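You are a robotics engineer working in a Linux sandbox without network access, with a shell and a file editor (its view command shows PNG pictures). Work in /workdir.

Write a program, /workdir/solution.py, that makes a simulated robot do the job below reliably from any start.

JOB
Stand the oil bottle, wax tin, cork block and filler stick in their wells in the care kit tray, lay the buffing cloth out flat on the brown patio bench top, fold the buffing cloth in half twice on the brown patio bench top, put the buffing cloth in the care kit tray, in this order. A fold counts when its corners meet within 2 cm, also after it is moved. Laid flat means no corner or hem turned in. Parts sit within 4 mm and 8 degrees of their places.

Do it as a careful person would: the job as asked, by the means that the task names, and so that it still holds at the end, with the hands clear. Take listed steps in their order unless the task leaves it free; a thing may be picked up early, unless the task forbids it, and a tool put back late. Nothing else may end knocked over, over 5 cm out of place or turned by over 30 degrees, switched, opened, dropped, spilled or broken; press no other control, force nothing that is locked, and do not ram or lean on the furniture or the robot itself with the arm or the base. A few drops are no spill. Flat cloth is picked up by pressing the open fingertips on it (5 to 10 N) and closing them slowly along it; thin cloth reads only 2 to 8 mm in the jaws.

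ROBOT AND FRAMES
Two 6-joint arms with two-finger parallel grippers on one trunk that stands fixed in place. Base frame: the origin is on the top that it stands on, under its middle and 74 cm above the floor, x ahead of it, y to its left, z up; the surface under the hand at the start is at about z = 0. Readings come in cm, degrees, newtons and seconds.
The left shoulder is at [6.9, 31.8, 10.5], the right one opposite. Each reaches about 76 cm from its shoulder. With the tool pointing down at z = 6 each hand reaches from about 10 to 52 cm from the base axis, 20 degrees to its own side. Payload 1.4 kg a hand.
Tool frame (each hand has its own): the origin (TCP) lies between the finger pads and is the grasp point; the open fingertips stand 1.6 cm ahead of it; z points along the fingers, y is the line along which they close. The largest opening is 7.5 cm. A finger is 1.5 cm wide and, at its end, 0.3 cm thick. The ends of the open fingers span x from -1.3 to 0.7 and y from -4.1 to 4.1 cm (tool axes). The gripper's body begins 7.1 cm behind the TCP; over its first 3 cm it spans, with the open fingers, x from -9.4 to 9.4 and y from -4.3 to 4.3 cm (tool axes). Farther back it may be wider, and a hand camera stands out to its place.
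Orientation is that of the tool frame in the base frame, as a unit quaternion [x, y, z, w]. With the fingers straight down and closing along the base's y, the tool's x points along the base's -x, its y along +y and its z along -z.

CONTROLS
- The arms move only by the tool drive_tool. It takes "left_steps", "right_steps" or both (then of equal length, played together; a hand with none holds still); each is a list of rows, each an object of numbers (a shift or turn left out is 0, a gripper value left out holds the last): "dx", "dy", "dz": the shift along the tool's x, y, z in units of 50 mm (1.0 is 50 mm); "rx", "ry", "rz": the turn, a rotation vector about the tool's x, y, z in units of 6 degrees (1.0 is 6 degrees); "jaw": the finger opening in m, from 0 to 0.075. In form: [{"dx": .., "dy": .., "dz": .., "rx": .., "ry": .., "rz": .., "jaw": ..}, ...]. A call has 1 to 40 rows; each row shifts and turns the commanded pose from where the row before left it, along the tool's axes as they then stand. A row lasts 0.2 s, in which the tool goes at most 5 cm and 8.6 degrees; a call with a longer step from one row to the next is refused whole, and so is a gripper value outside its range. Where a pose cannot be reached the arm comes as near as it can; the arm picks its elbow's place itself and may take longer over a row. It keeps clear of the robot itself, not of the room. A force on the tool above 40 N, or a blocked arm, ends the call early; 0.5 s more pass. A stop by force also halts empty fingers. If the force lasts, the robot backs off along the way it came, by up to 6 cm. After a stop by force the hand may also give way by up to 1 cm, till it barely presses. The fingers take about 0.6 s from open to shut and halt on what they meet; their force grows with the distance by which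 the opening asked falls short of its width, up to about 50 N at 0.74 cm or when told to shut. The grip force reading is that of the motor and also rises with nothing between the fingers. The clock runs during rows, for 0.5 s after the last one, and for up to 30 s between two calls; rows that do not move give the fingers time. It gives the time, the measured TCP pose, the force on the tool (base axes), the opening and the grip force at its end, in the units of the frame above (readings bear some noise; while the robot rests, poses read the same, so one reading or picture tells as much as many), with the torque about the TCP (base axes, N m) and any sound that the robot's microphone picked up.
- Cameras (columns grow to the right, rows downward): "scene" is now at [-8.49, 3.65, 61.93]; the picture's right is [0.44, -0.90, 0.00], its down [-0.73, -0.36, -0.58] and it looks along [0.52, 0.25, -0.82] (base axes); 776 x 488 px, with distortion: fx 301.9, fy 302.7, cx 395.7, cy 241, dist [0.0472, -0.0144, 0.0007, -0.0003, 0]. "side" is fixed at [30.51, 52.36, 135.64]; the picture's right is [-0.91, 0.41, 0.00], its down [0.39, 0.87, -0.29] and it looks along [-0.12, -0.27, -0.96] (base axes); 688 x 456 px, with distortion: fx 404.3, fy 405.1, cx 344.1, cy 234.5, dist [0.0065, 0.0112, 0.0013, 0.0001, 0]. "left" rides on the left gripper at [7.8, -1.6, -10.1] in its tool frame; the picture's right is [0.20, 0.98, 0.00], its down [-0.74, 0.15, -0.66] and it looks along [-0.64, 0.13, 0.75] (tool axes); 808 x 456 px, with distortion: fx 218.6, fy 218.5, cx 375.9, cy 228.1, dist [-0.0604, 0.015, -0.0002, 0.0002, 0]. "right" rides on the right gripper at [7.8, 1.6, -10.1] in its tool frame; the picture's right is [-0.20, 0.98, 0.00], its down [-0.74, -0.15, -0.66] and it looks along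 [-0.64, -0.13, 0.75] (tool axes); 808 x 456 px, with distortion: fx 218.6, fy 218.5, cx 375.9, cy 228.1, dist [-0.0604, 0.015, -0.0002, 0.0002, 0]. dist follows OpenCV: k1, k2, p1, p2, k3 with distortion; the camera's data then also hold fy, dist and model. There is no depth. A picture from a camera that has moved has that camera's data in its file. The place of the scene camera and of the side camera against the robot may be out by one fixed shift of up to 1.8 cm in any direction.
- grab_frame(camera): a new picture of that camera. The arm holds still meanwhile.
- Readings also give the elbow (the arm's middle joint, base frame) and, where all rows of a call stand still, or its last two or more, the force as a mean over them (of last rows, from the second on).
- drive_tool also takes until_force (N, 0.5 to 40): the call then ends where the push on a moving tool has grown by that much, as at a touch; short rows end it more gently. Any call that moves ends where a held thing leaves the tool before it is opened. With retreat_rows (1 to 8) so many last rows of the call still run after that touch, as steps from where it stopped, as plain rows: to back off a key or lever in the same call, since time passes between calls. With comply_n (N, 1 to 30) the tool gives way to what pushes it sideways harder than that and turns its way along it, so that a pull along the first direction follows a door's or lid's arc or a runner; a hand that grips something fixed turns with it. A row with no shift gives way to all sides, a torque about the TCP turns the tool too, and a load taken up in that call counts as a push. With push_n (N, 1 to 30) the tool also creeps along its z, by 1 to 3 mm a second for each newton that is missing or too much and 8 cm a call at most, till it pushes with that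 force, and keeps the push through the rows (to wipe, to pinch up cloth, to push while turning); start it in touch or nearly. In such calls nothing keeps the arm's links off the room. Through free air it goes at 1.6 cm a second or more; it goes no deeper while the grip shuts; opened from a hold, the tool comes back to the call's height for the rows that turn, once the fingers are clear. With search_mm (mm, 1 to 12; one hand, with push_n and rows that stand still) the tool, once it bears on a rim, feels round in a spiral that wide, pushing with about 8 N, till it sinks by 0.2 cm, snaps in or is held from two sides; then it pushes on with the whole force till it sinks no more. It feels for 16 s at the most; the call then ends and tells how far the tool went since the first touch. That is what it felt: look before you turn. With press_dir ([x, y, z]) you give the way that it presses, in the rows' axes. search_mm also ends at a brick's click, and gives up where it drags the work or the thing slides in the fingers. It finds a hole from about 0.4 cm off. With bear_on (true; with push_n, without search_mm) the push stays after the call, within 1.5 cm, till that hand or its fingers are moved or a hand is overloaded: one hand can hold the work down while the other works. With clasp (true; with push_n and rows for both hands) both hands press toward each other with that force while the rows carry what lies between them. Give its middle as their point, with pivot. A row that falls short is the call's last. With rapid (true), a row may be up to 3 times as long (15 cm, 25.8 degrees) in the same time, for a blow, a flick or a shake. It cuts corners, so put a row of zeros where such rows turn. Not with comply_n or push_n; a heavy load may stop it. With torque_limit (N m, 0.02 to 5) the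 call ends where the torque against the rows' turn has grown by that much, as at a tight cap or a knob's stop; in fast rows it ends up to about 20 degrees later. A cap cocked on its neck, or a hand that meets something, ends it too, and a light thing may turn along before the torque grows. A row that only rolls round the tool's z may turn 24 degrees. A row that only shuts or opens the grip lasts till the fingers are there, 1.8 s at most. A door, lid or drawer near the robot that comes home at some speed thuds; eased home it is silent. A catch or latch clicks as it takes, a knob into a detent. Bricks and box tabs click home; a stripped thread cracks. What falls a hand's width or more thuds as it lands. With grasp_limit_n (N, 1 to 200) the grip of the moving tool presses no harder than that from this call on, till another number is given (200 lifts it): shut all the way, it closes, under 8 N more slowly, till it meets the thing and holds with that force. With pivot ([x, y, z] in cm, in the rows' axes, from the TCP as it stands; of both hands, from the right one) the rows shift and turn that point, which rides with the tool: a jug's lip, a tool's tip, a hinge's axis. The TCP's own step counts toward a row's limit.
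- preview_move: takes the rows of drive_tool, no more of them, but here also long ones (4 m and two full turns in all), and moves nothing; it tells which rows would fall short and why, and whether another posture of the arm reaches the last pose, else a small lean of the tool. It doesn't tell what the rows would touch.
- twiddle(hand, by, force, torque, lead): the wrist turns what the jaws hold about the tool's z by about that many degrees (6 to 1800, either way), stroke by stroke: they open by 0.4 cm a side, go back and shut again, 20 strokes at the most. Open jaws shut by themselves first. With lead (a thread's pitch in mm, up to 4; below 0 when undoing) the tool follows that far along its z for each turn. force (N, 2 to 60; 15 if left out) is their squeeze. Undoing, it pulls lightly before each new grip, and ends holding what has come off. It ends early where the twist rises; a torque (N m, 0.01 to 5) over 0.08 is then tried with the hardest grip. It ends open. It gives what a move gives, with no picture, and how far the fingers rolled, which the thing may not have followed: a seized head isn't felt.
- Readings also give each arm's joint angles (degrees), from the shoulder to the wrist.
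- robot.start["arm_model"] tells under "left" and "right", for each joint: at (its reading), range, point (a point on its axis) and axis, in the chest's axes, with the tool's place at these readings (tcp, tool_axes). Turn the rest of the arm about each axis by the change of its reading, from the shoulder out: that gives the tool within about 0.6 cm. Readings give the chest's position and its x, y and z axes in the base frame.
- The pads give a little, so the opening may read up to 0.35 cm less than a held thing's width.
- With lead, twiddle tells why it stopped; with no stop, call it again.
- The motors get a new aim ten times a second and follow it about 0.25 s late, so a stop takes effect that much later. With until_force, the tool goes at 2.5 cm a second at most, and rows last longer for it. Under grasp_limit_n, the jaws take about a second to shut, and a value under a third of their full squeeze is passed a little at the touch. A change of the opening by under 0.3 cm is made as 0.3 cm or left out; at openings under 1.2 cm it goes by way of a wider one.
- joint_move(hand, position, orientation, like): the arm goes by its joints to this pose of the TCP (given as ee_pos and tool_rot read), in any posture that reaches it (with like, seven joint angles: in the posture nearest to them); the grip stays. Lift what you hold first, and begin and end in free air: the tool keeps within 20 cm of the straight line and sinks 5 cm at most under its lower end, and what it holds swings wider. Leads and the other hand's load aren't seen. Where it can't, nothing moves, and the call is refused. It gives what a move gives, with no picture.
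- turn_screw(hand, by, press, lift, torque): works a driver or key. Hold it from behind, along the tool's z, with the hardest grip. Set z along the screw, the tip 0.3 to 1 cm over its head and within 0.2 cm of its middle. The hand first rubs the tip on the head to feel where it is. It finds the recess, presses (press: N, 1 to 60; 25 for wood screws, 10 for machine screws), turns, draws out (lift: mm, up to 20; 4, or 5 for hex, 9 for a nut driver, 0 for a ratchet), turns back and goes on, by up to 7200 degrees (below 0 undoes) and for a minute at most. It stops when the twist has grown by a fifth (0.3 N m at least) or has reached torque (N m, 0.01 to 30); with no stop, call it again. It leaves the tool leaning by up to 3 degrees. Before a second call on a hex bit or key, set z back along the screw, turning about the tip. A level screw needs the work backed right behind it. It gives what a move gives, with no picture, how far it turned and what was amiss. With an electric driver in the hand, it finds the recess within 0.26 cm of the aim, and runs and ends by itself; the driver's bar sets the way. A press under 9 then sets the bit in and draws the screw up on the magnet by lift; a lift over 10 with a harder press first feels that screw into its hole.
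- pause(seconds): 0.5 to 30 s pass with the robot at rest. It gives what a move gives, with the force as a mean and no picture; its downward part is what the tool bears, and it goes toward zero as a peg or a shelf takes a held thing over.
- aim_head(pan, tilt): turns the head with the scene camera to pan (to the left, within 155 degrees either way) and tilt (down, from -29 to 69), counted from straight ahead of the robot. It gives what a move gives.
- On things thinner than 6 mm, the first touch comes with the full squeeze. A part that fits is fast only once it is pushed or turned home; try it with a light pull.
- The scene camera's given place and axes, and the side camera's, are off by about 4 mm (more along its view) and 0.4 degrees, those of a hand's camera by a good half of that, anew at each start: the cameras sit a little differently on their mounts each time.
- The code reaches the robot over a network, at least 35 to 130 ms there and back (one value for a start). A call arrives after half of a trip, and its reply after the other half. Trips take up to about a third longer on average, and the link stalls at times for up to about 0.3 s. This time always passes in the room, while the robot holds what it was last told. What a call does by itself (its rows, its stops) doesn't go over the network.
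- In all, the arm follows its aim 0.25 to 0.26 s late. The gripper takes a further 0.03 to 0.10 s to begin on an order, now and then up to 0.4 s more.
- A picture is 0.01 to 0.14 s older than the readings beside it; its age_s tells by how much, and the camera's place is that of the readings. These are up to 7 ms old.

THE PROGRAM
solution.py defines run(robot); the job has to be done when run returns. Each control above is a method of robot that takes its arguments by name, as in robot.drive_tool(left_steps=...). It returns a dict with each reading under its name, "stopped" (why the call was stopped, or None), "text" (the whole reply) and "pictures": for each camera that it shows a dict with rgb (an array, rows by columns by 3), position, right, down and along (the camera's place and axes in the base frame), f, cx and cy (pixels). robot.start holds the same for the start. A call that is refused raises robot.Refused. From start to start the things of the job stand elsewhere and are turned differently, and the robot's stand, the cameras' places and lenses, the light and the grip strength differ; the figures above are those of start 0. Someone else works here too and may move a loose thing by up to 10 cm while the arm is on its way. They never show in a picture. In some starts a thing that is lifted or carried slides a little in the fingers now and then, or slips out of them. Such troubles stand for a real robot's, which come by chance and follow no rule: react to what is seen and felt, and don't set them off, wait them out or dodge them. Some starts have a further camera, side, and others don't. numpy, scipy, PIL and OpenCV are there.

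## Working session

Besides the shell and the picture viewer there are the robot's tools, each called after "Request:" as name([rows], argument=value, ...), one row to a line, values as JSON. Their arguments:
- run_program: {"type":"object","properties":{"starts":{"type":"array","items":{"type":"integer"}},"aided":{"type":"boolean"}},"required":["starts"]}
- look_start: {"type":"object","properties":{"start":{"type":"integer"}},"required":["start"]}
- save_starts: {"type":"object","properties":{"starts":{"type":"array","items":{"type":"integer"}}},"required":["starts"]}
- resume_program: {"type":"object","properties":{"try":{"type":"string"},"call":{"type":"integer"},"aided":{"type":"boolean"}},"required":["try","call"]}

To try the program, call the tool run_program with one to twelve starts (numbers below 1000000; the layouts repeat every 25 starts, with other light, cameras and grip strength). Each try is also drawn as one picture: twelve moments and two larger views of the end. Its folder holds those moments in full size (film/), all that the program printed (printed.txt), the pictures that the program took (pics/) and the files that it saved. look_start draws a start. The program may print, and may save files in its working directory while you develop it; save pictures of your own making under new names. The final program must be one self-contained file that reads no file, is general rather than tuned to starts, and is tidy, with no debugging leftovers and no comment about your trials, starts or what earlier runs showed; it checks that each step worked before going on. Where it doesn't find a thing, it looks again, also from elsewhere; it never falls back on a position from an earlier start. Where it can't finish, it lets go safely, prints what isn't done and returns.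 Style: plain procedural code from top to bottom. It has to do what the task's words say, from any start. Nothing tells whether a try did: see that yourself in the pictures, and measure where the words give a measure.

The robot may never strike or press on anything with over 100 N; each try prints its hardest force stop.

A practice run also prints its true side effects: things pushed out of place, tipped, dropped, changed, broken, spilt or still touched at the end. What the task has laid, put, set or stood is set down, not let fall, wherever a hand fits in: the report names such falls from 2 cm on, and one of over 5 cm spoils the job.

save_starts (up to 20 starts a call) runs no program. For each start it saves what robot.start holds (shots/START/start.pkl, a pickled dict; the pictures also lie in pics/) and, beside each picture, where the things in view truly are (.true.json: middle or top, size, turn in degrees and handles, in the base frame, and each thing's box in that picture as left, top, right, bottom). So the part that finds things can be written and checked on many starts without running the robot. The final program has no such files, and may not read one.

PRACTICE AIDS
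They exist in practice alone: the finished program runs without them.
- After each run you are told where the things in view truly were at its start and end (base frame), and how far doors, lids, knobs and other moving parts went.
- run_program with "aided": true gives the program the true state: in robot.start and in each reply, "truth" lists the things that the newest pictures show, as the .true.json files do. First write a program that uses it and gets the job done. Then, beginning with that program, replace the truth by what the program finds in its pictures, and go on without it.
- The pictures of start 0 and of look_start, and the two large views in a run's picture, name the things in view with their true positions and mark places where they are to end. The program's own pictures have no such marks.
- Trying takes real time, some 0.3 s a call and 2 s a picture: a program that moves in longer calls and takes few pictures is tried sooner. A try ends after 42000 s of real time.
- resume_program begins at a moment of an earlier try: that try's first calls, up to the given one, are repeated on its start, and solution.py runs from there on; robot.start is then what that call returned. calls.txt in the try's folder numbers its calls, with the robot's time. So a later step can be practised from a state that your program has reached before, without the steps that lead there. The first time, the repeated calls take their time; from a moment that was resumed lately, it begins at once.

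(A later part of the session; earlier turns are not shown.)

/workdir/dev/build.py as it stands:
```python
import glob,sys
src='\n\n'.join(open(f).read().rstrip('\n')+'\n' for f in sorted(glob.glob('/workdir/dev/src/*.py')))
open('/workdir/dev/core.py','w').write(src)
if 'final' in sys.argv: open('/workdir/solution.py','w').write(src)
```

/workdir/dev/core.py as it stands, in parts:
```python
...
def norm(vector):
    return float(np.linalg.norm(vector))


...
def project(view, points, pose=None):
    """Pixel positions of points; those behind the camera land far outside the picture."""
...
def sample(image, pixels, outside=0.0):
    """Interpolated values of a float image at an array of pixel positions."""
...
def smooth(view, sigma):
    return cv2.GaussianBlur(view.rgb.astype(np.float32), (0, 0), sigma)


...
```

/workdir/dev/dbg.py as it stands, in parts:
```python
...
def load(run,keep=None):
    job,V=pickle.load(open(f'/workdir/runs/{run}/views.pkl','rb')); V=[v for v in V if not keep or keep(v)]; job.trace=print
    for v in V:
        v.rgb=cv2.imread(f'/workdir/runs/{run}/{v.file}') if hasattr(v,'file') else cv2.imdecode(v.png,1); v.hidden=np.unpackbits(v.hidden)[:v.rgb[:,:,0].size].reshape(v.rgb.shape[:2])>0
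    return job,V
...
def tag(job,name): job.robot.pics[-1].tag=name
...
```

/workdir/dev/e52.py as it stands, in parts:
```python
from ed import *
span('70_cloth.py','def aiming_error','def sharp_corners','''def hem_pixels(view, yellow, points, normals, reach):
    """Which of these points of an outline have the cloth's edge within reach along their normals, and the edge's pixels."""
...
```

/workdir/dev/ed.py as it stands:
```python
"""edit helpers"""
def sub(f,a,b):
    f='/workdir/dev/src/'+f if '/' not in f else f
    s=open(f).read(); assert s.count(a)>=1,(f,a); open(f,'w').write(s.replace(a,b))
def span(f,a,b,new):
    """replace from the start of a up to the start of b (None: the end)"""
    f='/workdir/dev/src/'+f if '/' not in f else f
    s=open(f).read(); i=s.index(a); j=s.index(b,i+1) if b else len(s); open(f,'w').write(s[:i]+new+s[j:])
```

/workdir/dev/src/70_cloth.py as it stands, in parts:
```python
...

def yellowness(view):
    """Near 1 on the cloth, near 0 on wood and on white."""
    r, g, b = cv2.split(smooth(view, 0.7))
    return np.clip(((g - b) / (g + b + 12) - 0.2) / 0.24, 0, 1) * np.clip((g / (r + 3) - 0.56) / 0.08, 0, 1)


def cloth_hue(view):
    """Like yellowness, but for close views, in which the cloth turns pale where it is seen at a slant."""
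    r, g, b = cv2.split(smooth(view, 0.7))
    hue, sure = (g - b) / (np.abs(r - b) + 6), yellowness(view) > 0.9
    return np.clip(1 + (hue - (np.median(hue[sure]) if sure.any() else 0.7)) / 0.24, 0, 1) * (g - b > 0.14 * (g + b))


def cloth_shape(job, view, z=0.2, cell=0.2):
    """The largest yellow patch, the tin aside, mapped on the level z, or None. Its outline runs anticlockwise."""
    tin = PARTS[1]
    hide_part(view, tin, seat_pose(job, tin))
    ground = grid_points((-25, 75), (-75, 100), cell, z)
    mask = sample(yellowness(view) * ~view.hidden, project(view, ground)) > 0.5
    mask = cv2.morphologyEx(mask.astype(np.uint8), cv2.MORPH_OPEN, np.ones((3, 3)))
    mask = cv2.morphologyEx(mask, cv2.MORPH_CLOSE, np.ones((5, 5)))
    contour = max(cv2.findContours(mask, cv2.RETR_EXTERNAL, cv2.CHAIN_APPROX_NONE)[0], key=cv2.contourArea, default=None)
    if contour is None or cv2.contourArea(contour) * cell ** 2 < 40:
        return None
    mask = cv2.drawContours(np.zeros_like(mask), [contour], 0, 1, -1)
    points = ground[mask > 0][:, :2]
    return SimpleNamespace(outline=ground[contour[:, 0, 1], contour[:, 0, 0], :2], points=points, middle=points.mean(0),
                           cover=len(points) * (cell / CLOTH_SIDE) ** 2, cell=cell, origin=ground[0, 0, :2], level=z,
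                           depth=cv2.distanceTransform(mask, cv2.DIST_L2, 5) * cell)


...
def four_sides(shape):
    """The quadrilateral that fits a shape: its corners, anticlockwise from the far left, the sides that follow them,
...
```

```bash
cd /workdir; sed -n 150,260p dev/src/10_geometry.py; cat dev/src/20_hand.py
```

```text
def joints_for(job, hand, pose, margin=2.5):
    """The joint readings at which the tool really has this pose, or None if it can't get there."""
    q = inverse(hand, (pose[0] - job.errors[hand][6:9], pose[1]))
    if q is None:
        return None
    q = q - job.errors[hand][:6]
    return q if np.all(q > joint_low(pose[0][2]) + margin) and np.all(q < JOINT_HIGH - margin) else None


# --------------------------------------------------------------------------- cameras


def given_pose(picture):
    u, _, v = np.linalg.svd(np.array([picture["right"], picture["down"], picture["along"]]).T)
    return np.array(picture["position"], float), u @ v


def make_view(picture):
    """A picture with its lens and its camera's pose."""
    return SimpleNamespace(
        rgb=np.ascontiguousarray(picture["rgb"]), pose=given_pose(picture), given=given_pose(picture),
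        focal=np.array([picture["f"], picture.get("fy", picture["f"])]),
        centre=np.array([picture["cx"], picture["cy"]]),
        dist=np.array(picture.get("dist", np.zeros(5)), float), hidden=np.zeros(picture["rgb"].shape[:2], bool))


def project(view, points, pose=None):
    """Pixel positions of points; those behind the camera land far outside the picture."""
    position, axes = pose or view.pose
    local = (np.asarray(points, float) - position) @ axes
    depth = np.maximum(local[..., 2], 1e-3)
    x, y = local[..., 0] / depth, local[..., 1] / depth
    k1, k2, p1, p2, k3 = view.dist
    r2 = np.minimum(x * x + y * y, 4 if k2 < 0 else 9)
    gain = 1 + r2 * (k1 + r2 * (k2 + r2 * k3))
    u = x * gain + 2 * p1 * x * y + p2 * (r2 + 2 * x * x)
    v = y * gain + 2 * p2 * x * y + p1 * (r2 + 2 * y * y)
    return np.stack([u, v], -1) * view.focal + view.centre


def rays(view, pixels):
    pixels = np.asarray(pixels, float)
    matrix = np.array([[view.focal[0], 0, view.centre[0]], [0, view.focal[1], view.centre[1]], [0, 0, 1]])
    flat = cv2.undistortPointsIter(pixels.reshape(-1, 1, 2), matrix, view.dist, None, None, (3, 30, 1e-5))
    return np.concatenate([flat.reshape(pixels.shape), np.ones(pixels.shape[:-1] + (1,))], -1) @ view.pose[1].T


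def on_plane(view, pixels, z):
    """The points at height z that the pixels show."""
    ray = rays(view, pixels)
    return view.pose[0] + ray * ((z - view.pose[0][2]) / np.minimum(ray[..., 2], -1e-3))[..., None]


def sample(image, pixels, outside=0.0):
    """Interpolated values of a float image at an array of pixel positions."""
    pixels = np.asarray(pixels, np.float32)
    count = pixels.size // 2
    flat = np.zeros((count // 1024 + 1, 1024, 2), np.float32)
    flat.reshape(-1, 2)[:count] = np.clip(pixels.reshape(-1, 2), -1e4, 1e4)
    values = cv2.remap(image, flat, None, cv2.INTER_LINEAR, borderValue=(outside,) * 3)
    return values.reshape(-1, *image.shape[2:])[:count].reshape(pixels.shape[:-1] + image.shape[2:])


def visible(view, pixels):
    """Which pixels lie in the picture and aren't behind the robot's own hand."""
    return sample(view.hidden.astype(np.float32), pixels, 1.0) < 0.01


def smooth(view, sigma):
    return cv2.GaussianBlur(view.rgb.astype(np.float32), (0, 0), sigma)


def find_edges(view, image, points, tangents, normals, signs, reach):
    """Search across each model edge for the step in the image that it should make.

    The image rises along the normal where the sign is 1 and falls where it is -1; with several
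    channels, the strongest step of any kind counts. Gives the indices of the edges that were found,
    their pixels and the unit normals in the picture.
    """
    pixels = project(view, points)
    along = project(view, points + 0.02 * tangents) - pixels
    across = np.c_[-along[:, 1], along[:, 0]] / (np.linalg.norm(along, axis=1)[:, None] + 1e-12)
    across *= np.sign(((project(view, points + 0.02 * normals) - pixels) * across).sum(1))[:, None]
    usable = np.flatnonzero((signs != 0) & visible(view, pixels + 3 * across) & visible(view, pixels - 3 * across))
    offsets = np.arange(-reach - 0.5, reach + 0.51, 0.25)
    profile = sample(image, pixels[usable, None] + offsets[:, None] * across[usable, None])
    slope = profile[:, 4:] - profile[:, :-4]
    slope = np.linalg.norm(slope, axis=2) if slope.ndim == 3 else slope * signs[usable, None]
    offsets = offsets[2:-2]
    best = np.argmax(slope * np.exp(-0.5 * (offsets / reach) ** 2), axis=1)
    inner, row = np.clip(best, 1, len(offsets) - 2), np.arange(len(usable))
    before, peak, after = slope[row, inner - 1], slope[row, inner], slope[row, inner + 1]
    shift = offsets[inner] + 0.25 * np.clip((before - after) / (2 * (before - 2 * peak + after) - 1e-6), -1, 1)
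    good = (best == inner) & (peak > 2)
    found = usable[good]
    return found, pixels[found] + shift[good, None] * across[found], across[found]
# --------------------------------------------------------------------------- the hand's shape


def box_corners(xs, ys, zs):
    return np.array([(x, y, z) for x in xs for y in ys for z in zs], float)


def finger_corners(side, opening):
    """The corners of a finger in the tool's frame: four at its tip, then four at its root."""
    inner = side * opening / 2
    return np.r_[box_corners((-1.2, 0.6), (inner, inner + side * 0.35), (1.6,)),
                 box_corners((-6.2, 1.8), (inner, inner + side * 2.1), (-6.6,))]


def hide_hand(view, mount, opening):
    """Mark the pixels that show the camera's own gripper."""
    body = box_corners((-9.4, 1.2), (-6.0, 6.0), (-7.1, -9.0))
    mask = np.zeros(view.hidden.shape, np.uint8)
    for corners in (finger_corners(1, opening), finger_corners(-1, opening), body):
        cv2.fillConvexPoly(mask, cv2.convexHull(project(view, corners, mount).astype(np.int32)), 1)
    view.hidden = cv2.dilate(mask, np.ones((17, 17))) > 0
    view.hidden[int(project(view, body, mount)[:, 1].min()) + 40:] = True


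def hand_points(job, hand, opening):
    """Points all over the fingers, what they hold, the gripper's body and its camera, in the tool's frame."""
    points = [job.load[hand], box_corners(np.linspace(-9.4, 1.2, 7), np.linspace(-4.8, 4.8, 7), (-7.1, -10.0, -13.0)),
              box_corners((-8.0, -4.4, -0.8), (-3.5, 0.0, 3.5), (-16.0, -19.0)),
              job.mount[hand][0] + box_corners(*[(-1.7, 0.0, 1.7)] * 3)]
    for side in (-1, 1):
        tip, root = finger_corners(side, opening).reshape(2, 4, 3)
        for share in np.linspace(0, 1, 8):
            level = tip + (root - tip) * share
            points += [level, (level[:2] + level[2:]) / 2]
    return np.concatenate(points)


def distance_to(thing, points):
    """How far points are from a thing: a cylinder or a box, with its pose at the middle of its foot."""
    local = (points - thing.pose[0]) @ thing.pose[1]
    if len(thing.size) == 1:
        beyond = np.stack([np.linalg.norm(local[..., :2], axis=-1) - thing.size[0],
                           np.abs(local[..., 2] - thing.height / 2) - thing.height / 2], -1)
    else:
        beyond = np.abs(local) - (*thing.size, thing.height)
    return np.linalg.norm(np.maximum(beyond, 0), axis=-1) + np.minimum(beyond.max(-1), 0)


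def obstacles(job):
    """The camera's pole, the arms' feet, the tray's walls and the parts as far as they are known, these with a berth."""
    things = [SimpleNamespace(pose=(at_height(centre, 0), np.eye(3)), size=(radius,), height=height) for centre, radius, height in (
        ((0, 0), 2.5, 70.0), ((0, 0), 5.0, 14.0), (ARM_BASE["left"], 7.4, 17.0), (ARM_BASE["right"], 7.4, 17.0))]
    things += [SimpleNamespace(pose=compose(job.tray, (at_height(centre, 0), np.eye(3))), size=half, height=TRAY_HEIGHT)
               for centre, half in TRAY_WALLS if job.tray]
    return things + [SimpleNamespace(pose=job.places[part.name], size=np.add(part.size, 0.4), height=part.height + 0.5)
                     for part in PARTS if part.name in job.places]


def wrist_motor(q, pose):
    """The middle of the motor that stands out from the wrist."""
    return place_points(pose, -TOOL_OFFSET) + rot_z(q[0]) @ rot_y(sum(q[1:4])) @ (5.6, 0, -0.9)


def clearance(job, hand, poses, opening):
    """The least distance between the hand and the things around, for each of these poses."""
    points = hand_points(job, hand, opening)
    may_touch = (points[:, 2] > -3) & (np.arange(len(points)) >= len(job.load[hand]))
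    points = np.array([place_points(pose, points) for pose in poses])
    joints = [inverse(hand, pose) for pose in poses]
    motors = np.array([pose[0] + 30 * UP if q is None else wrist_motor(q, pose) for q, pose in zip(joints, poses)])
    return np.min([points[:, ~may_touch, 2].min(1)] + [np.minimum(distance_to(thing, points).min(1), distance_to(thing, motors) - 3.4)
                                                       for thing in obstacles(job)], axis=0)


def arm_gap(job, q):
    """The room between the two arms at these joint angles, each taken as a string of balls."""
    radii, clouds = np.r_[[5.0] * 7, 7.0, 6.5, 5.5, [4.5] * 3, 3.7, 4.2, 4.2, 4.0, 3.7, 2.6, 2.2], []
    for hand in HANDS:
        elbow, wrist, pose = chain(hand, q[hand])
        gripper = [(-4.4, 0, -16.6), (-4.4, 0, -12.1), (-4.4, 0, -8.1), (-2, 0, -4.1), (0, 0, 0), job.mount[hand][0]]
        clouds.append(np.r_[np.linspace(ARM_BASE[hand] + SHOULDER_OUT * rot_z(q[hand][0])[:, 0], elbow, 7),
                            np.linspace(elbow, wrist, 7)[1:], [wrist_motor(q[hand], pose)], place_points(pose, gripper)])
    return (np.linalg.norm(clouds[0][:, None] - clouds[1], axis=-1) - radii[:, None] - radii).min()
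```

```bash
cd /workdir/dev && cat t106.py; ls /tmp/flats.pkl; timeout 500 python3 t106.py 2>&1 | tail -50
```

```text
from show import *
D=pickle.load(open('/tmp/flats.pkl','rb'))
old=core.yellowness
def mk(k,t):
    def y(view):
        r,g,b=cv2.split(smooth(view,.7)); return np.clip((g-b-k*(r-b))/(g+b+12)/(2*t),0,1)*(r>.9*g)
    return y
def sh(P):
    P=P[:,:2]; u=unit(P[0]+P[1]-P[2]-P[3]); return ((P[0]-P[1])@u+(P[3]-P[2])@u)/2
for name,f in (('old',old),('.39/.08',mk(.39,.08)),('.39/.07',mk(.39,.07)),('.45/.06',mk(.45,.06))):
    core.yellowness=f; E=[];P=[];G=[];cov=[]
    for run,job,v in D:
        v.hidden[:]=False; s=cloth_shape(job,v); q=four_sides(s); C=np.array(v.truth['buffing cloth']['own_corners'])
        d=np.linalg.norm(C-np.roll(C,1,0),axis=1)
        if d.min()<33.7 or q.sides.min()<30 or q.sides.max()>39: continue
        T=C[[np.argmin(np.linalg.norm(C[:,:2]-c,axis=1)) for c in q.corners]]
        out=[s.points[np.argmax(s.points@unit(c-s.middle))] for c in q.corners]; out=np.array(out)
        E.append((sh(q.corners)-sh(T),sh(out)-sh(T))); P.append(out-T[:,:2]); G.append(q.gaps); cov.append(s.cover-v.truth['buffing cloth']['lies_open'])
    print(name,len(E),'shear',np.mean(E,0),np.std(E,0),'tips',np.mean(P,0).ravel(),np.std(P,0).ravel(),'gaps',np.percentile(G,[50,90,100]),'cover',np.mean(cov).round(3),np.std(cov).round(3))
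/tmp/flats.pkl
old 49 shear [ 0.27 -0.06] [0.79 0.5 ] tips [ 0.02 -0.46  0.62 -0.2   0.81  0.24 -0.17  0.39] [0.71 0.35 0.46 0.25 0.39 0.36 0.56 0.54] gaps [0.43 0.91 1.66] cover 0.017 0.01
.39/.08 49 shear [ 0.15 -0.14] [0.72 0.39] tips [ 0.54 -0.17  0.47 -0.04  0.5   0.04  0.53 -0.11] [0.57 0.35 0.43 0.26 0.38 0.32 0.42 0.35] gaps [0.41 0.76 1.79] cover 0.06 0.007
.39/.07 49 shear [ 0.16 -0.16] [0.71 0.37] tips [ 0.63 -0.13  0.43  0.    0.51 -0.04  0.61 -0.18] [0.58 0.32 0.45 0.27 0.38 0.34 0.42 0.37] gaps [0.41 0.76 1.79] cover 0.066 0.007
.45/.06 49 shear [ 0.13 -0.15] [0.75 0.38] tips [ 0.51 -0.21  0.49 -0.06  0.55  0.03  0.51 -0.07] [0.58 0.3  0.42 0.26 0.39 0.33 0.41 0.35] gaps [0.4  0.75 1.8 ] cover 0.056 0.007
```

```bash
cd /workdir/dev && cat > e153a.py <<'EOF'
from ed import *
span('70_cloth.py','def yellowness','def cloth_hue','''def yellowness(view):
    """Near 1 on the cloth, near 0 on wood and on white."""
    r, g, b = cv2.split(smooth(view, 0.7))
    return np.clip((g - b - 0.39 * (r - b)) / (g + b + 12) / 0.16, 0, 1) * (r > 0.9 * g)


''')
span('70_cloth.py','    mask = sample(yellowness(view) * ~view.hidden','    mask = cv2.drawContours','''    yellow = sample(yellowness(view) * ~view.hidden, project(view, ground))
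    mask = cv2.morphologyEx((yellow > 0.5).astype(np.uint8), cv2.MORPH_OPEN, np.ones((3, 3)))
    _, patches = cv2.connectedComponents(cv2.morphologyEx(mask, cv2.MORPH_CLOSE, np.ones((5, 5))))
    areas = np.bincount(patches.ravel(), ((yellow > 0.85) * (patches > 0)).ravel()) * cell ** 2
    if areas.max() < 30:
        return None
    contour = cv2.findContours((patches == areas.argmax()).astype(np.uint8), cv2.RETR_EXTERNAL, cv2.CHAIN_APPROX_NONE)[0][0]
''')
EOF
python3 e153a.py && python3 build.py && cat > t107.py <<'EOF'
from show import *
import glob
for run in sorted(glob.glob('/workdir/runs/145*'))+sorted(glob.glob('/workdir/runs/042*'))[:6]:
    run=run.split('/')[-1]
    try: job,V=load(run,lambda v:v.cam=='scene' and v.tag and v.tag[:4] in('flat','fold','stow'))
    except Exception as e: print(run,e); continue
    for v in V:
        v.hidden[:]=False; s=cloth_shape(job,v); t=v.truth['buffing cloth']; C=np.array(t['own_corners'])
        if s is None: print(run,v.tag,'NONE'); continue
        line=f"{run} {v.tag:12s} cover {s.cover:.2f} mid {(s.middle-np.array(t['centre'][:2])).round(1)}"
        if s.cover>.85 or v.tag[:4]!='flat':
            q=four_sides(s); line+=f" sides {q.sides.round(1)} gaps {q.gaps.round(1)}"
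            if v.tag[:4]=='flat': line+=f" true {np.linalg.norm(C-np.roll(C,1,0),axis=1).round(1)}"
            else: line+=f" pairs {np.sort(np.linalg.norm(C[:,None]-C,axis=-1)[np.triu_indices(4,1)]).round(1)}"
            print(line)
        elif norm(s.middle-np.array(t['centre'][:2]))>5: print(line)
EOF
timeout 550 python3 t107.py 2>&1 | cut -c1-200
```

```text
145_start150 flat3 0.98   cover 1.04 mid [0.2 0.2] sides [35.8 35.6 35.7 35.1] gaps [0.9 0.1 0.2 0.7] true [34.5 35.4 35.2 35.3]
145_start150 flat4 0.96   cover 1.02 mid [-0.1  0.4] sides [36.3 35.5 34.3 34.2] gaps [0.6 0.6 0.  0.1] true [34.7 34.2 35.5 35.5]
145_start150 fold7 0.51   cover 0.55 mid [-0.2  0.1] sides [18.1 36.  18.4 36.5] gaps [0.4 0.3 0.3 0.6] pairs [ 0.7  1.4 34.  34.7 35.4 36.1]
145_start150 fold8 0.51   cover 0.54 mid [0.1 0.4] sides [36.1 18.  36.6 18. ] gaps [0.4 0.3 0.6 0.4] pairs [ 0.7  1.4 34.  34.7 35.4 36.1]
145_start150 fold12 0.29  cover 0.29 mid [0.8 0.2] sides [18.3 18.3 20.8 17.9] gaps [0.1 0.4 0.5 1.8] pairs [0.3 0.5 0.6 3.9 4.2 4.6]
145_start150 flat18 0.83  cover 0.93 mid [2.3 1.5] sides [18.9 62.9 35.4 57.8] gaps [ 2.  20.8  0.6  0.6] true [31.6 34.9 32.7 22.7]
145_start151 flat4 0.92   cover 1.05 mid [1.4 1.3] sides [26.3 65.1 37.2 58.3] gaps [ 0.5 25.9  2.3  0. ] true [31.7 34.7 33.5 27.3]
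145_start151 flat8 0.93   cover 1.00 mid [-0.  -0.5] sides [34.5 35.6 35.  34.7] gaps [0.1 3.5 0.4 0.5] true [32.8 34.1 34.7 30.9]
145_start151 flat9 0.94   cover 1.01 mid [ 0.2 -0.6] sides [34.6 34.6 35.6 35.4] gaps [0.1 2.7 0.2 0.4] true [32.5 35.1 35.2 32. ]
145_start151 flat10 0.96  cover 1.02 mid [ 0.2 -0.6] sides [35.2 35.  35.5 35.5] gaps [0.1 2.9 0.2 0.2] true [33.  34.9 35.1 32.4]
145_start151 flat11 0.84  cover 0.91 mid [ 1.7 -0.5] sides [31.3 36.  31.  35.3] gaps [2.3 0.  1.1 0.5] true [33.2 26.5 35.1 24.7]
145_start151 flat12 0.83  cover 0.89 mid [-0.1 -1. ] sides [33.7 32.3 34.4 34.4] gaps [1.8 2.6 1.1 1.2] true [32.4 32.5 34.4 27.2]
145_start151 flat13 0.95  cover 1.01 mid [ 0.6 -0.7] sides [33.7 35.2 35.9 36. ] gaps [3.2 0.1 0.7 0.6] true [33.5 35.  34.2 32.1]
145_start151 flat14 0.93  cover 0.99 mid [ 0.2 -0.5] sides [34.8 34.7 34.3 35.2] gaps [3.  0.1 0.2 0.1] true [33.1 34.9 34.2 32.4]
145_start151 flat15 0.9   cover 0.96 mid [ 0.3 -0.7] sides [33.1 33.9 35.1 34.7] gaps [2.4 0.1 0.2 0.5] true [33.1 35.1 33.9 30.7]
145_start152 flat3 0.88   cover 0.93 mid [ 2.2 -1.1] sides [27.3 35.6 37.2 35.6] gaps [0.6 0.6 1.3 0.9] true [25.7 35.3 35.6 35. ]
145_start152 flat4 0.94   cover 1.00 mid [ 1.2 -0.2] sides [35.2 35.7 33.2 35.3] gaps [0.9 1.2 0.1 0.4] true [34.  34.8 31.9 34.8]
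145_start152 flat5 0.97   cover 1.03 mid [ 0.9 -0.2] sides [35.  36.2 34.9 35. ] gaps [0.4 0.4 0.1 0.2] true [35.2 35.5 35.5 34.2]
145_start152 fold8 0.51   cover 0.55 mid [ 0.6 -0.4] sides [18.4 36.2 18.4 36.2] gaps [0.6 0.4 0.6 0.2] pairs [ 0.5  1.2 34.2 34.7 35.4 35.9]
145_start152 fold9 0.51   cover 0.54 mid [ 0.8 -0. ] sides [36.1 18.2 36.7 17.8] gaps [0.5 0.2 0.5 0.6] pairs [ 0.6  1.3 34.3 34.8 35.6 36.1]
145_start152 fold13 0.26  cover 0.28 mid [ 1.5 -0.4] sides [16.9 18.  19.8 19.5] gaps [0.3 0.4 0.9 1.8] pairs [1.2 1.3 1.4 2.4 2.7 3.7]
145_start152 flat18 0.9   cover 0.95 mid [ 0.2 -0.4] sides [32.2 35.  33.1 35.9] gaps [0.  1.3 0.4 1.1] true [34.9 31.5 34.4 32.5]
145_start152 flat19 0.99  cover 1.05 mid [ 1.  -0.3] sides [35.8 35.8 35.9 35.6] gaps [0.5 1.2 0.4 0.7] true [35.3 34.8 34.4 35.3]
145_start152 flat20 0.92  cover 0.98 mid [ 0.9 -0.2] sides [35.4 35.  33.8 33.9] gaps [0.1 1.3 0.  0.1] true [34.4 34.8 33.9 33.9]
145_start152 flat21 0.97  cover 1.03 mid [ 0.9 -0.4] sides [35.1 35.5 35.4 35.5] gaps [0.4 0.6 0.6 0.1] true [35.4 34.8 34.3 35.1]
145_start152 fold24 0.51  cover 0.55 mid [ 0.9 -0.2] sides [18.3 36.3 17.9 36.1] gaps [0.1 0.4 0.4 0.9] pairs [ 0.9  1.2 34.2 34.7 35.4 35.9]
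145_start152 fold25 0.51  cover 0.54 mid [ 1.1 -0.2] sides [36.1 17.8 36.8 18. ] gaps [0.5 0.4 0.9 0. ] pairs [ 0.7  1.1 34.4 34.8 35.5 35.9]
145_start153 flat9 0.81   cover 0.88 mid [-0.2  1.8] sides [36.2 32.7 35.4 26.8] gaps [1.3 0.4 1.2 0.1] true [33.5 34.2 19.  31.7]
145_start153 flat10 0.87  cover 0.93 mid [-0.7  0.1] sides [35.4 35.  29.2 36.8] gaps [1.1 3.3 0.8 0.1] true [30.5 34.8 28.  32. ]
145_start153 flat12 0.88  cover 0.94 mid [ 0.9 -0.9] sides [31.7 33.1 36.3 34.6] gaps [0.8 1.5 1.1 1.3] true [27.2 33.5 34.7 30.8]
145_start153 flat13 0.93  cover 0.99 mid [ 0.  -0.2] sides [34.  35.1 34.5 35.8] gaps [0.8 3.2 0.7 0.2] true [31.  34.5 33.4 31. ]
145_start153 flat14 0.92  cover 0.98 mid [ 0.  -0.1] sides [34.7 35.  34.6 34. ] gaps [0.1 3.1 0.3 0.2] true [31.2 34.  33.8 31.3]
145_start153 flat15 0.96  cover 1.02 mid [ 0.1 -0.1] sides [34.6 35.3 35.8 34.8] gaps [0.1 2.4 0.7 0.3] true [31.6 34.8 35.3 31.8]
145_start153 flat16 0.85  cover 0.91 mid [ 1.6 -0. ] sides [31.2 36.1 31.2 35.3] gaps [2.2 1.5 1.  0.7] true [23.3 32.8 26.5 32.4]
145_start154 flat3 0.97   cover 1.02 mid [ 0.3 -0.1] sides [34.5 35.1 35.8 36.1] gaps [0.7 1.6 0.6 0.7] true [32.7 34.8 35.2 33.5]
145_start154 flat4 0.98   cover 1.05 mid [0.2 0.1] sides [35.6 35.6 35.8 35.8] gaps [0.4 1.1 0.3 0.4] true [33.8 35.5 35.2 34.1]
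145_start154 flat5 0.94   cover 1.00 mid [ 0.4 -0.1] sides [34.1 34.1 35.6 35.6] gaps [0.1 0.6 0.1 0.7] true [32.6 35.5 35.3 33.4]
145_start154 fold8 0.5    cover 0.55 mid [-0.  0.] sides [18.3 36.  18.4 36. ] gaps [0.4 0.2 0.2 1. ] pairs [ 0.5  1.6 33.8 34.2 34.6 35. ]
145_start154 fold9 0.51   cover 0.55 mid [0.1 0.3] sides [36.3 18.4 36.2 17.9] gaps [0.4 0.3 0.8 0.1] pairs [ 0.4  1.5 33.9 34.2 34.5 34.9]
145_start154 fold13 0.26  cover 0.28 mid [0.2 0.1] sides [18.6 18.1 19.1 18.9] gaps [0.8 1.7 1.  0.9] pairs [0.4 1.4 1.5 2.3 2.3 2.3]
145_start154 flat17 0.87  cover 0.92 mid [0.3 1.5] sides [35.4 31.8 35.4 31.6] gaps [0.7 0.6 1.3 0.2] true [34.5 28.6 32.3 28.2]
145_start154 flat18 0.83  cover 0.89 mid [0.1 2. ] sides [36.3 31.  35.6 29.3] gaps [0.7 0.4 1.6 0.5] true [35.3 28.4 31.5 28.7]
145_start154 flat19 0.83  cover 0.89 mid [0.1 1.7] sides [35.4 31.6 36.1 28.7] gaps [0.7 0.3 2.  0.8] true [34.5 28.3 32.1 27.9]
145_start154 flat20 0.88  cover 0.95 mid [-0.6 -0.1] sides [32.8 36.2 32.5 35.3] gaps [1.3 1.7 0.9 1.1] true [34.5 30.3 33.7 31.4]
145_start154 flat21 0.97  cover 1.03 mid [ 0.5 -0.3] sides [35.4 34.7 36.3 36. ] gaps [1.4 1.8 0.6 0.7] true [35.1 31.8 33.1 35.3]
145_start154 flat22 0.94  cover 1.01 mid [ 0.3 -0.1] sides [34.7 34.5 35.6 35.3] gaps [0.7 1.3 0.2 1.4] true [34.7 32.5 34.  34.8]
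145_start154 flat23 0.94  cover 1.00 mid [ 0.4 -0.1] sides [33.9 34.1 35.5 35.4] gaps [0.5 0.8 0.1 0.9] true [35.  32.7 33.1 35.1]
145_start155 flat3 0.98   cover 1.04 mid [0.8 0.2] sides [36.  35.2 35.7 35.8] gaps [0.8 0.2 2.7 0.1] true [32.1 35.3 35.2 32.9]
145_start155 flat4 1.0    cover 1.06 mid [0.6 0.1] sides [36.3 35.8 35.5 35.8] gaps [0.6 0.4 1.8 0.1] true [33.9 35.4 35.3 33.9]
145_start155 flat5 0.99   cover 1.06 mid [0.5 0.1] sides [36.3 36.  35.4 35.6] gaps [0.8 0.4 1.1 0.1] true [35.1 35.5 35.3 34.6]
145_start155 flat6 0.86   cover 0.91 mid [2.4 0.3] sides [31.4 36.1 29.7 35.8] gaps [0.4 1.3 0.5 0.4] true [34.9 27.7 34.7 26.5]
145_start155 flat7 0.95   cover 1.02 mid [ 0.4 -0. ] sides [34.4 35.8 34.9 35.9] gaps [0.5 1.2 0.5 0.2] true [34.6 34.2 35.2 34.1]
145_start155 flat8 0.98   cover 1.05 mid [0.6 0. ] sides [35.4 35.8 35.4 35.6] gaps [0.3 0.5 0.4 0.1] true [34.9 35.  35.4 35.4]
145_start155 fold11 0.5   cover 0.54 mid [0.7 0.1] sides [17.8 36.2 17.8 36.8] gaps [0.5 0.3 0.1 1. ] pairs [ 0.7  2.1 34.3 35.  35.7 36.4]
145_start155 fold12 0.51  cover 0.54 mid [ 0.6 -0. ] sides [36.5 17.8 37.2 17.3] gaps [0.3 0.5 1.5 0.7] pairs [ 0.8  2.  34.4 35.2 35.8 36.5]
145_start155 fold16 0.26  cover 0.28 mid [1.  0.2] sides [18.7 18.8 17.6 18.9] gaps [0.4 1.1 0.9 0.3] pairs [ 0.7  0.9  1.3 11.2 11.4 11.6]
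145_start155 flat21 0.84  cover 0.88 mid [ 1.3 -0.2] sides [35.3 35.  28.6 32.5] gaps [0.7 1.1 0.9 0.4] true [32.7 31.9 30.9 33.3]
145_start155 flat22 0.92  cover 0.97 mid [ 1.8 -0.1] sides [31.5 34.9 34.2 36.2] gaps [0.9 0.1 1.5 0.2] true [31.5 34.9 35.  34.3]
145_start155 flat23 0.95  cover 1.02 mid [ 0.3 -0.1] sides [34.5 35.5 35.9 36. ] gaps [3.4 0.8 0.6 0.7] true [34.6 31.8 30.1 34.6]
145_start156 flat4 0.98   cover 1.05 mid [ 0.3 -0.4] sides [35.5 35.9 35.8 35.4] gaps [0.5 0.5 0.4 0.8] true [34.5 35.2 34.9 35.1]
145_start156 flat5 0.99   cover 1.05 mid [ 0.3 -0.3] sides [35.5 35.8 35.8 35.6] gaps [0.6 0.4 0.4 0.9] true [34.6 35.2 34.8 35. ]
145_start156 flat6 0.98   cover 1.04 mid [ 0.3 -0.3] sides [34.9 35.6 35.8 36. ] gaps [0.6 0.4 0.5 0.8] true [34.7 35.4 34.3 34.7]
145_start156 flat7 0.98   cover 1.04 mid [ 0.3 -0.4] sides [35.1 35.8 35.6 36. ] gaps [0.7 0.4 0.6 0.8] true [34.7 35.5 34.5 34.6]
145_start156 flat8 0.98   cover 1.04 mid [ 0.3 -0.3] sides [35.1 35.8 35.6 36. ] gaps [0.7 0.4 1.6 0.6] true [34.7 35.4 34.6 34.7]
145_start156 flat9 0.92   cover 0.98 mid [ 0.1 -0.3] sides [35.  35.2 34.  33.7] gaps [0.2 0.3 0.3 0.2] true [33.7 34.1 34.4 35. ]
145_start156 flat10 0.89  cover 0.94 mid [ 0.1 -0.1] sides [35.2 34.7 32.7 32.4] gaps [0.3 0.5 0.1 0.1] true [33.2 33.1 34.3 34.9]
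145_start156 flat11 0.99  cover 1.05 mid [ 0.3 -0.4] sides [35.5 35.8 35.9 35.5] gaps [0.5 0.4 0.3 0.6] true [34.9 35.4 34.8 35.2]
145_start157 flat6 0.87   cover 0.92 mid [1.4 1.2] sides [36.7 30.1 32.2 35.6] gaps [1.4 0.3 0.  1.6] true [35. 35. 34. 28.]
145_start157 flat7 0.97   cover 1.02 mid [0.8 0.2] sides [35.2 35.4 35.2 35.4] gaps [0.6 0.4 0.2 0.7] true [34.4 34.8 34.9 34.9]
145_start157 fold10 0.51  cover 0.55 mid [0.5 0.1] sides [18.3 36.1 18.3 35.6] gaps [0.5 0.3 0.4 0.5] pairs [ 0.3  0.6 34.9 34.9 35.4 35.4]
145_start157 fold11 0.51  cover 0.54 mid [0.6 0.5] sides [36.3 18.3 36.3 18. ] gaps [0.5 0.3 0.6 0.8] pairs [ 0.2  0.7 34.8 34.9 35.4 35.5]
145_start157 fold15 0.27  cover 0.28 mid [1.  0.2] sides [18.6 18.4 18.9 17.9] gaps [0.5 0.8 0.7 0.7] pairs [0.9 1.1 1.3 1.4 1.9 2.5]
145_start157 stow16 0.27  cover 0.29 mid [ 1.2 -0.2] sides [17.9 19.5 18.8 17.9] gaps [0.1 1.  0.3 0. ] pairs [1.  1.1 1.1 1.3 2.1 2.4]
145_start157 stow17 0.26  cover 0.33 mid [2.9 0.1] sides [20.8 19.6 20.1 17.5] gaps [0.1 1.4 0.7 0. ] pairs [0.7 0.9 1.  1.9 2.1 2.6]
145_start158 flat6 0.95   cover 1.02 mid [0.4 0.7] sides [36.7 34.1 34.3 35.5] gaps [1.2 0.6 0.5 1. ] true [34.6 32.  34.4 35.4]
145_start158 flat7 0.98   cover 1.04 mid [0.2 0.5] sides [36.2 35.6 35.1 35.4] gaps [0.7 0.8 0.7 0.3] true [34.7 33.8 34.5 35.3]
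145_start158 flat8 0.94   cover 1.01 mid [0.3 0.6] sides [36.5 34.3 33.8 35.4] gaps [0.8 0.9 0.4 0.2] true [34.5 33.2 35.  35.4]
145_start158 flat9 0.81   cover 0.86 mid [2. 1.] sides [31.5 32.5 29.9 36. ] gaps [1.  2.3 0.1 0.7] true [34.9 27.  28.6 27.3]
145_start158 flat10 0.95  cover 1.00 mid [0.1 0.3] sides [33.4 35.2 35.6 35.6] gaps [1.1 0.1 0.8 0.3] true [35.  34.8 34.7 32.8]
145_start158 flat11 0.94  cover 0.99 mid [0.  0.4] sides [34.9 35.4 34.2 34.1] gaps [0.5 0.3 0.3 0.1] true [34.2 34.3 35.  34.6]
145_start158 flat12 0.92  cover 0.99 mid [0.1 0.4] sides [34.1 35.  34.6 34.3] gaps [0.6 0.  0.2 0. ] true [34.2 34.8 34.9 34.1]
145_start158 flat13 0.96  cover 1.02 mid [0.5 0.1] sides [32.9 36.  36.5 35. ] gaps [0.7 0.  0.9 0.4] true [34.8 35.3 34.7 34.6]
145_start158 flat14 0.91  cover 0.96 mid [0.3 0.2] sides [32.7 33.4 35.1 34.7] gaps [0.4 0.  0.2 0.3] true [34.7 35.  33.8 33.2]
145_start158 flat15 0.97  cover 1.03 mid [0.2 0.5] sides [35.6 35.5 34.9 35.5] gaps [0.8 0.1 0.3 0.1] true [34.9 35.1 35.1 35.2]
145_start158 fold18 0.51  cover 0.54 mid [-0.2  0.4] sides [18.5 36.  18.1 35.8] gaps [0.5 0.5 0.2 0.4] pairs [ 0.6  0.8 34.7 35.1 35.2 35.6]
145_start158 fold19 0.51  cover 0.54 mid [0.  0.6] sides [36.4 18.1 36.3 18.1] gaps [0.6 0.3 0.5 0.7] pairs [ 0.5  0.7 34.9 35.2 35.4 35.7]
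```

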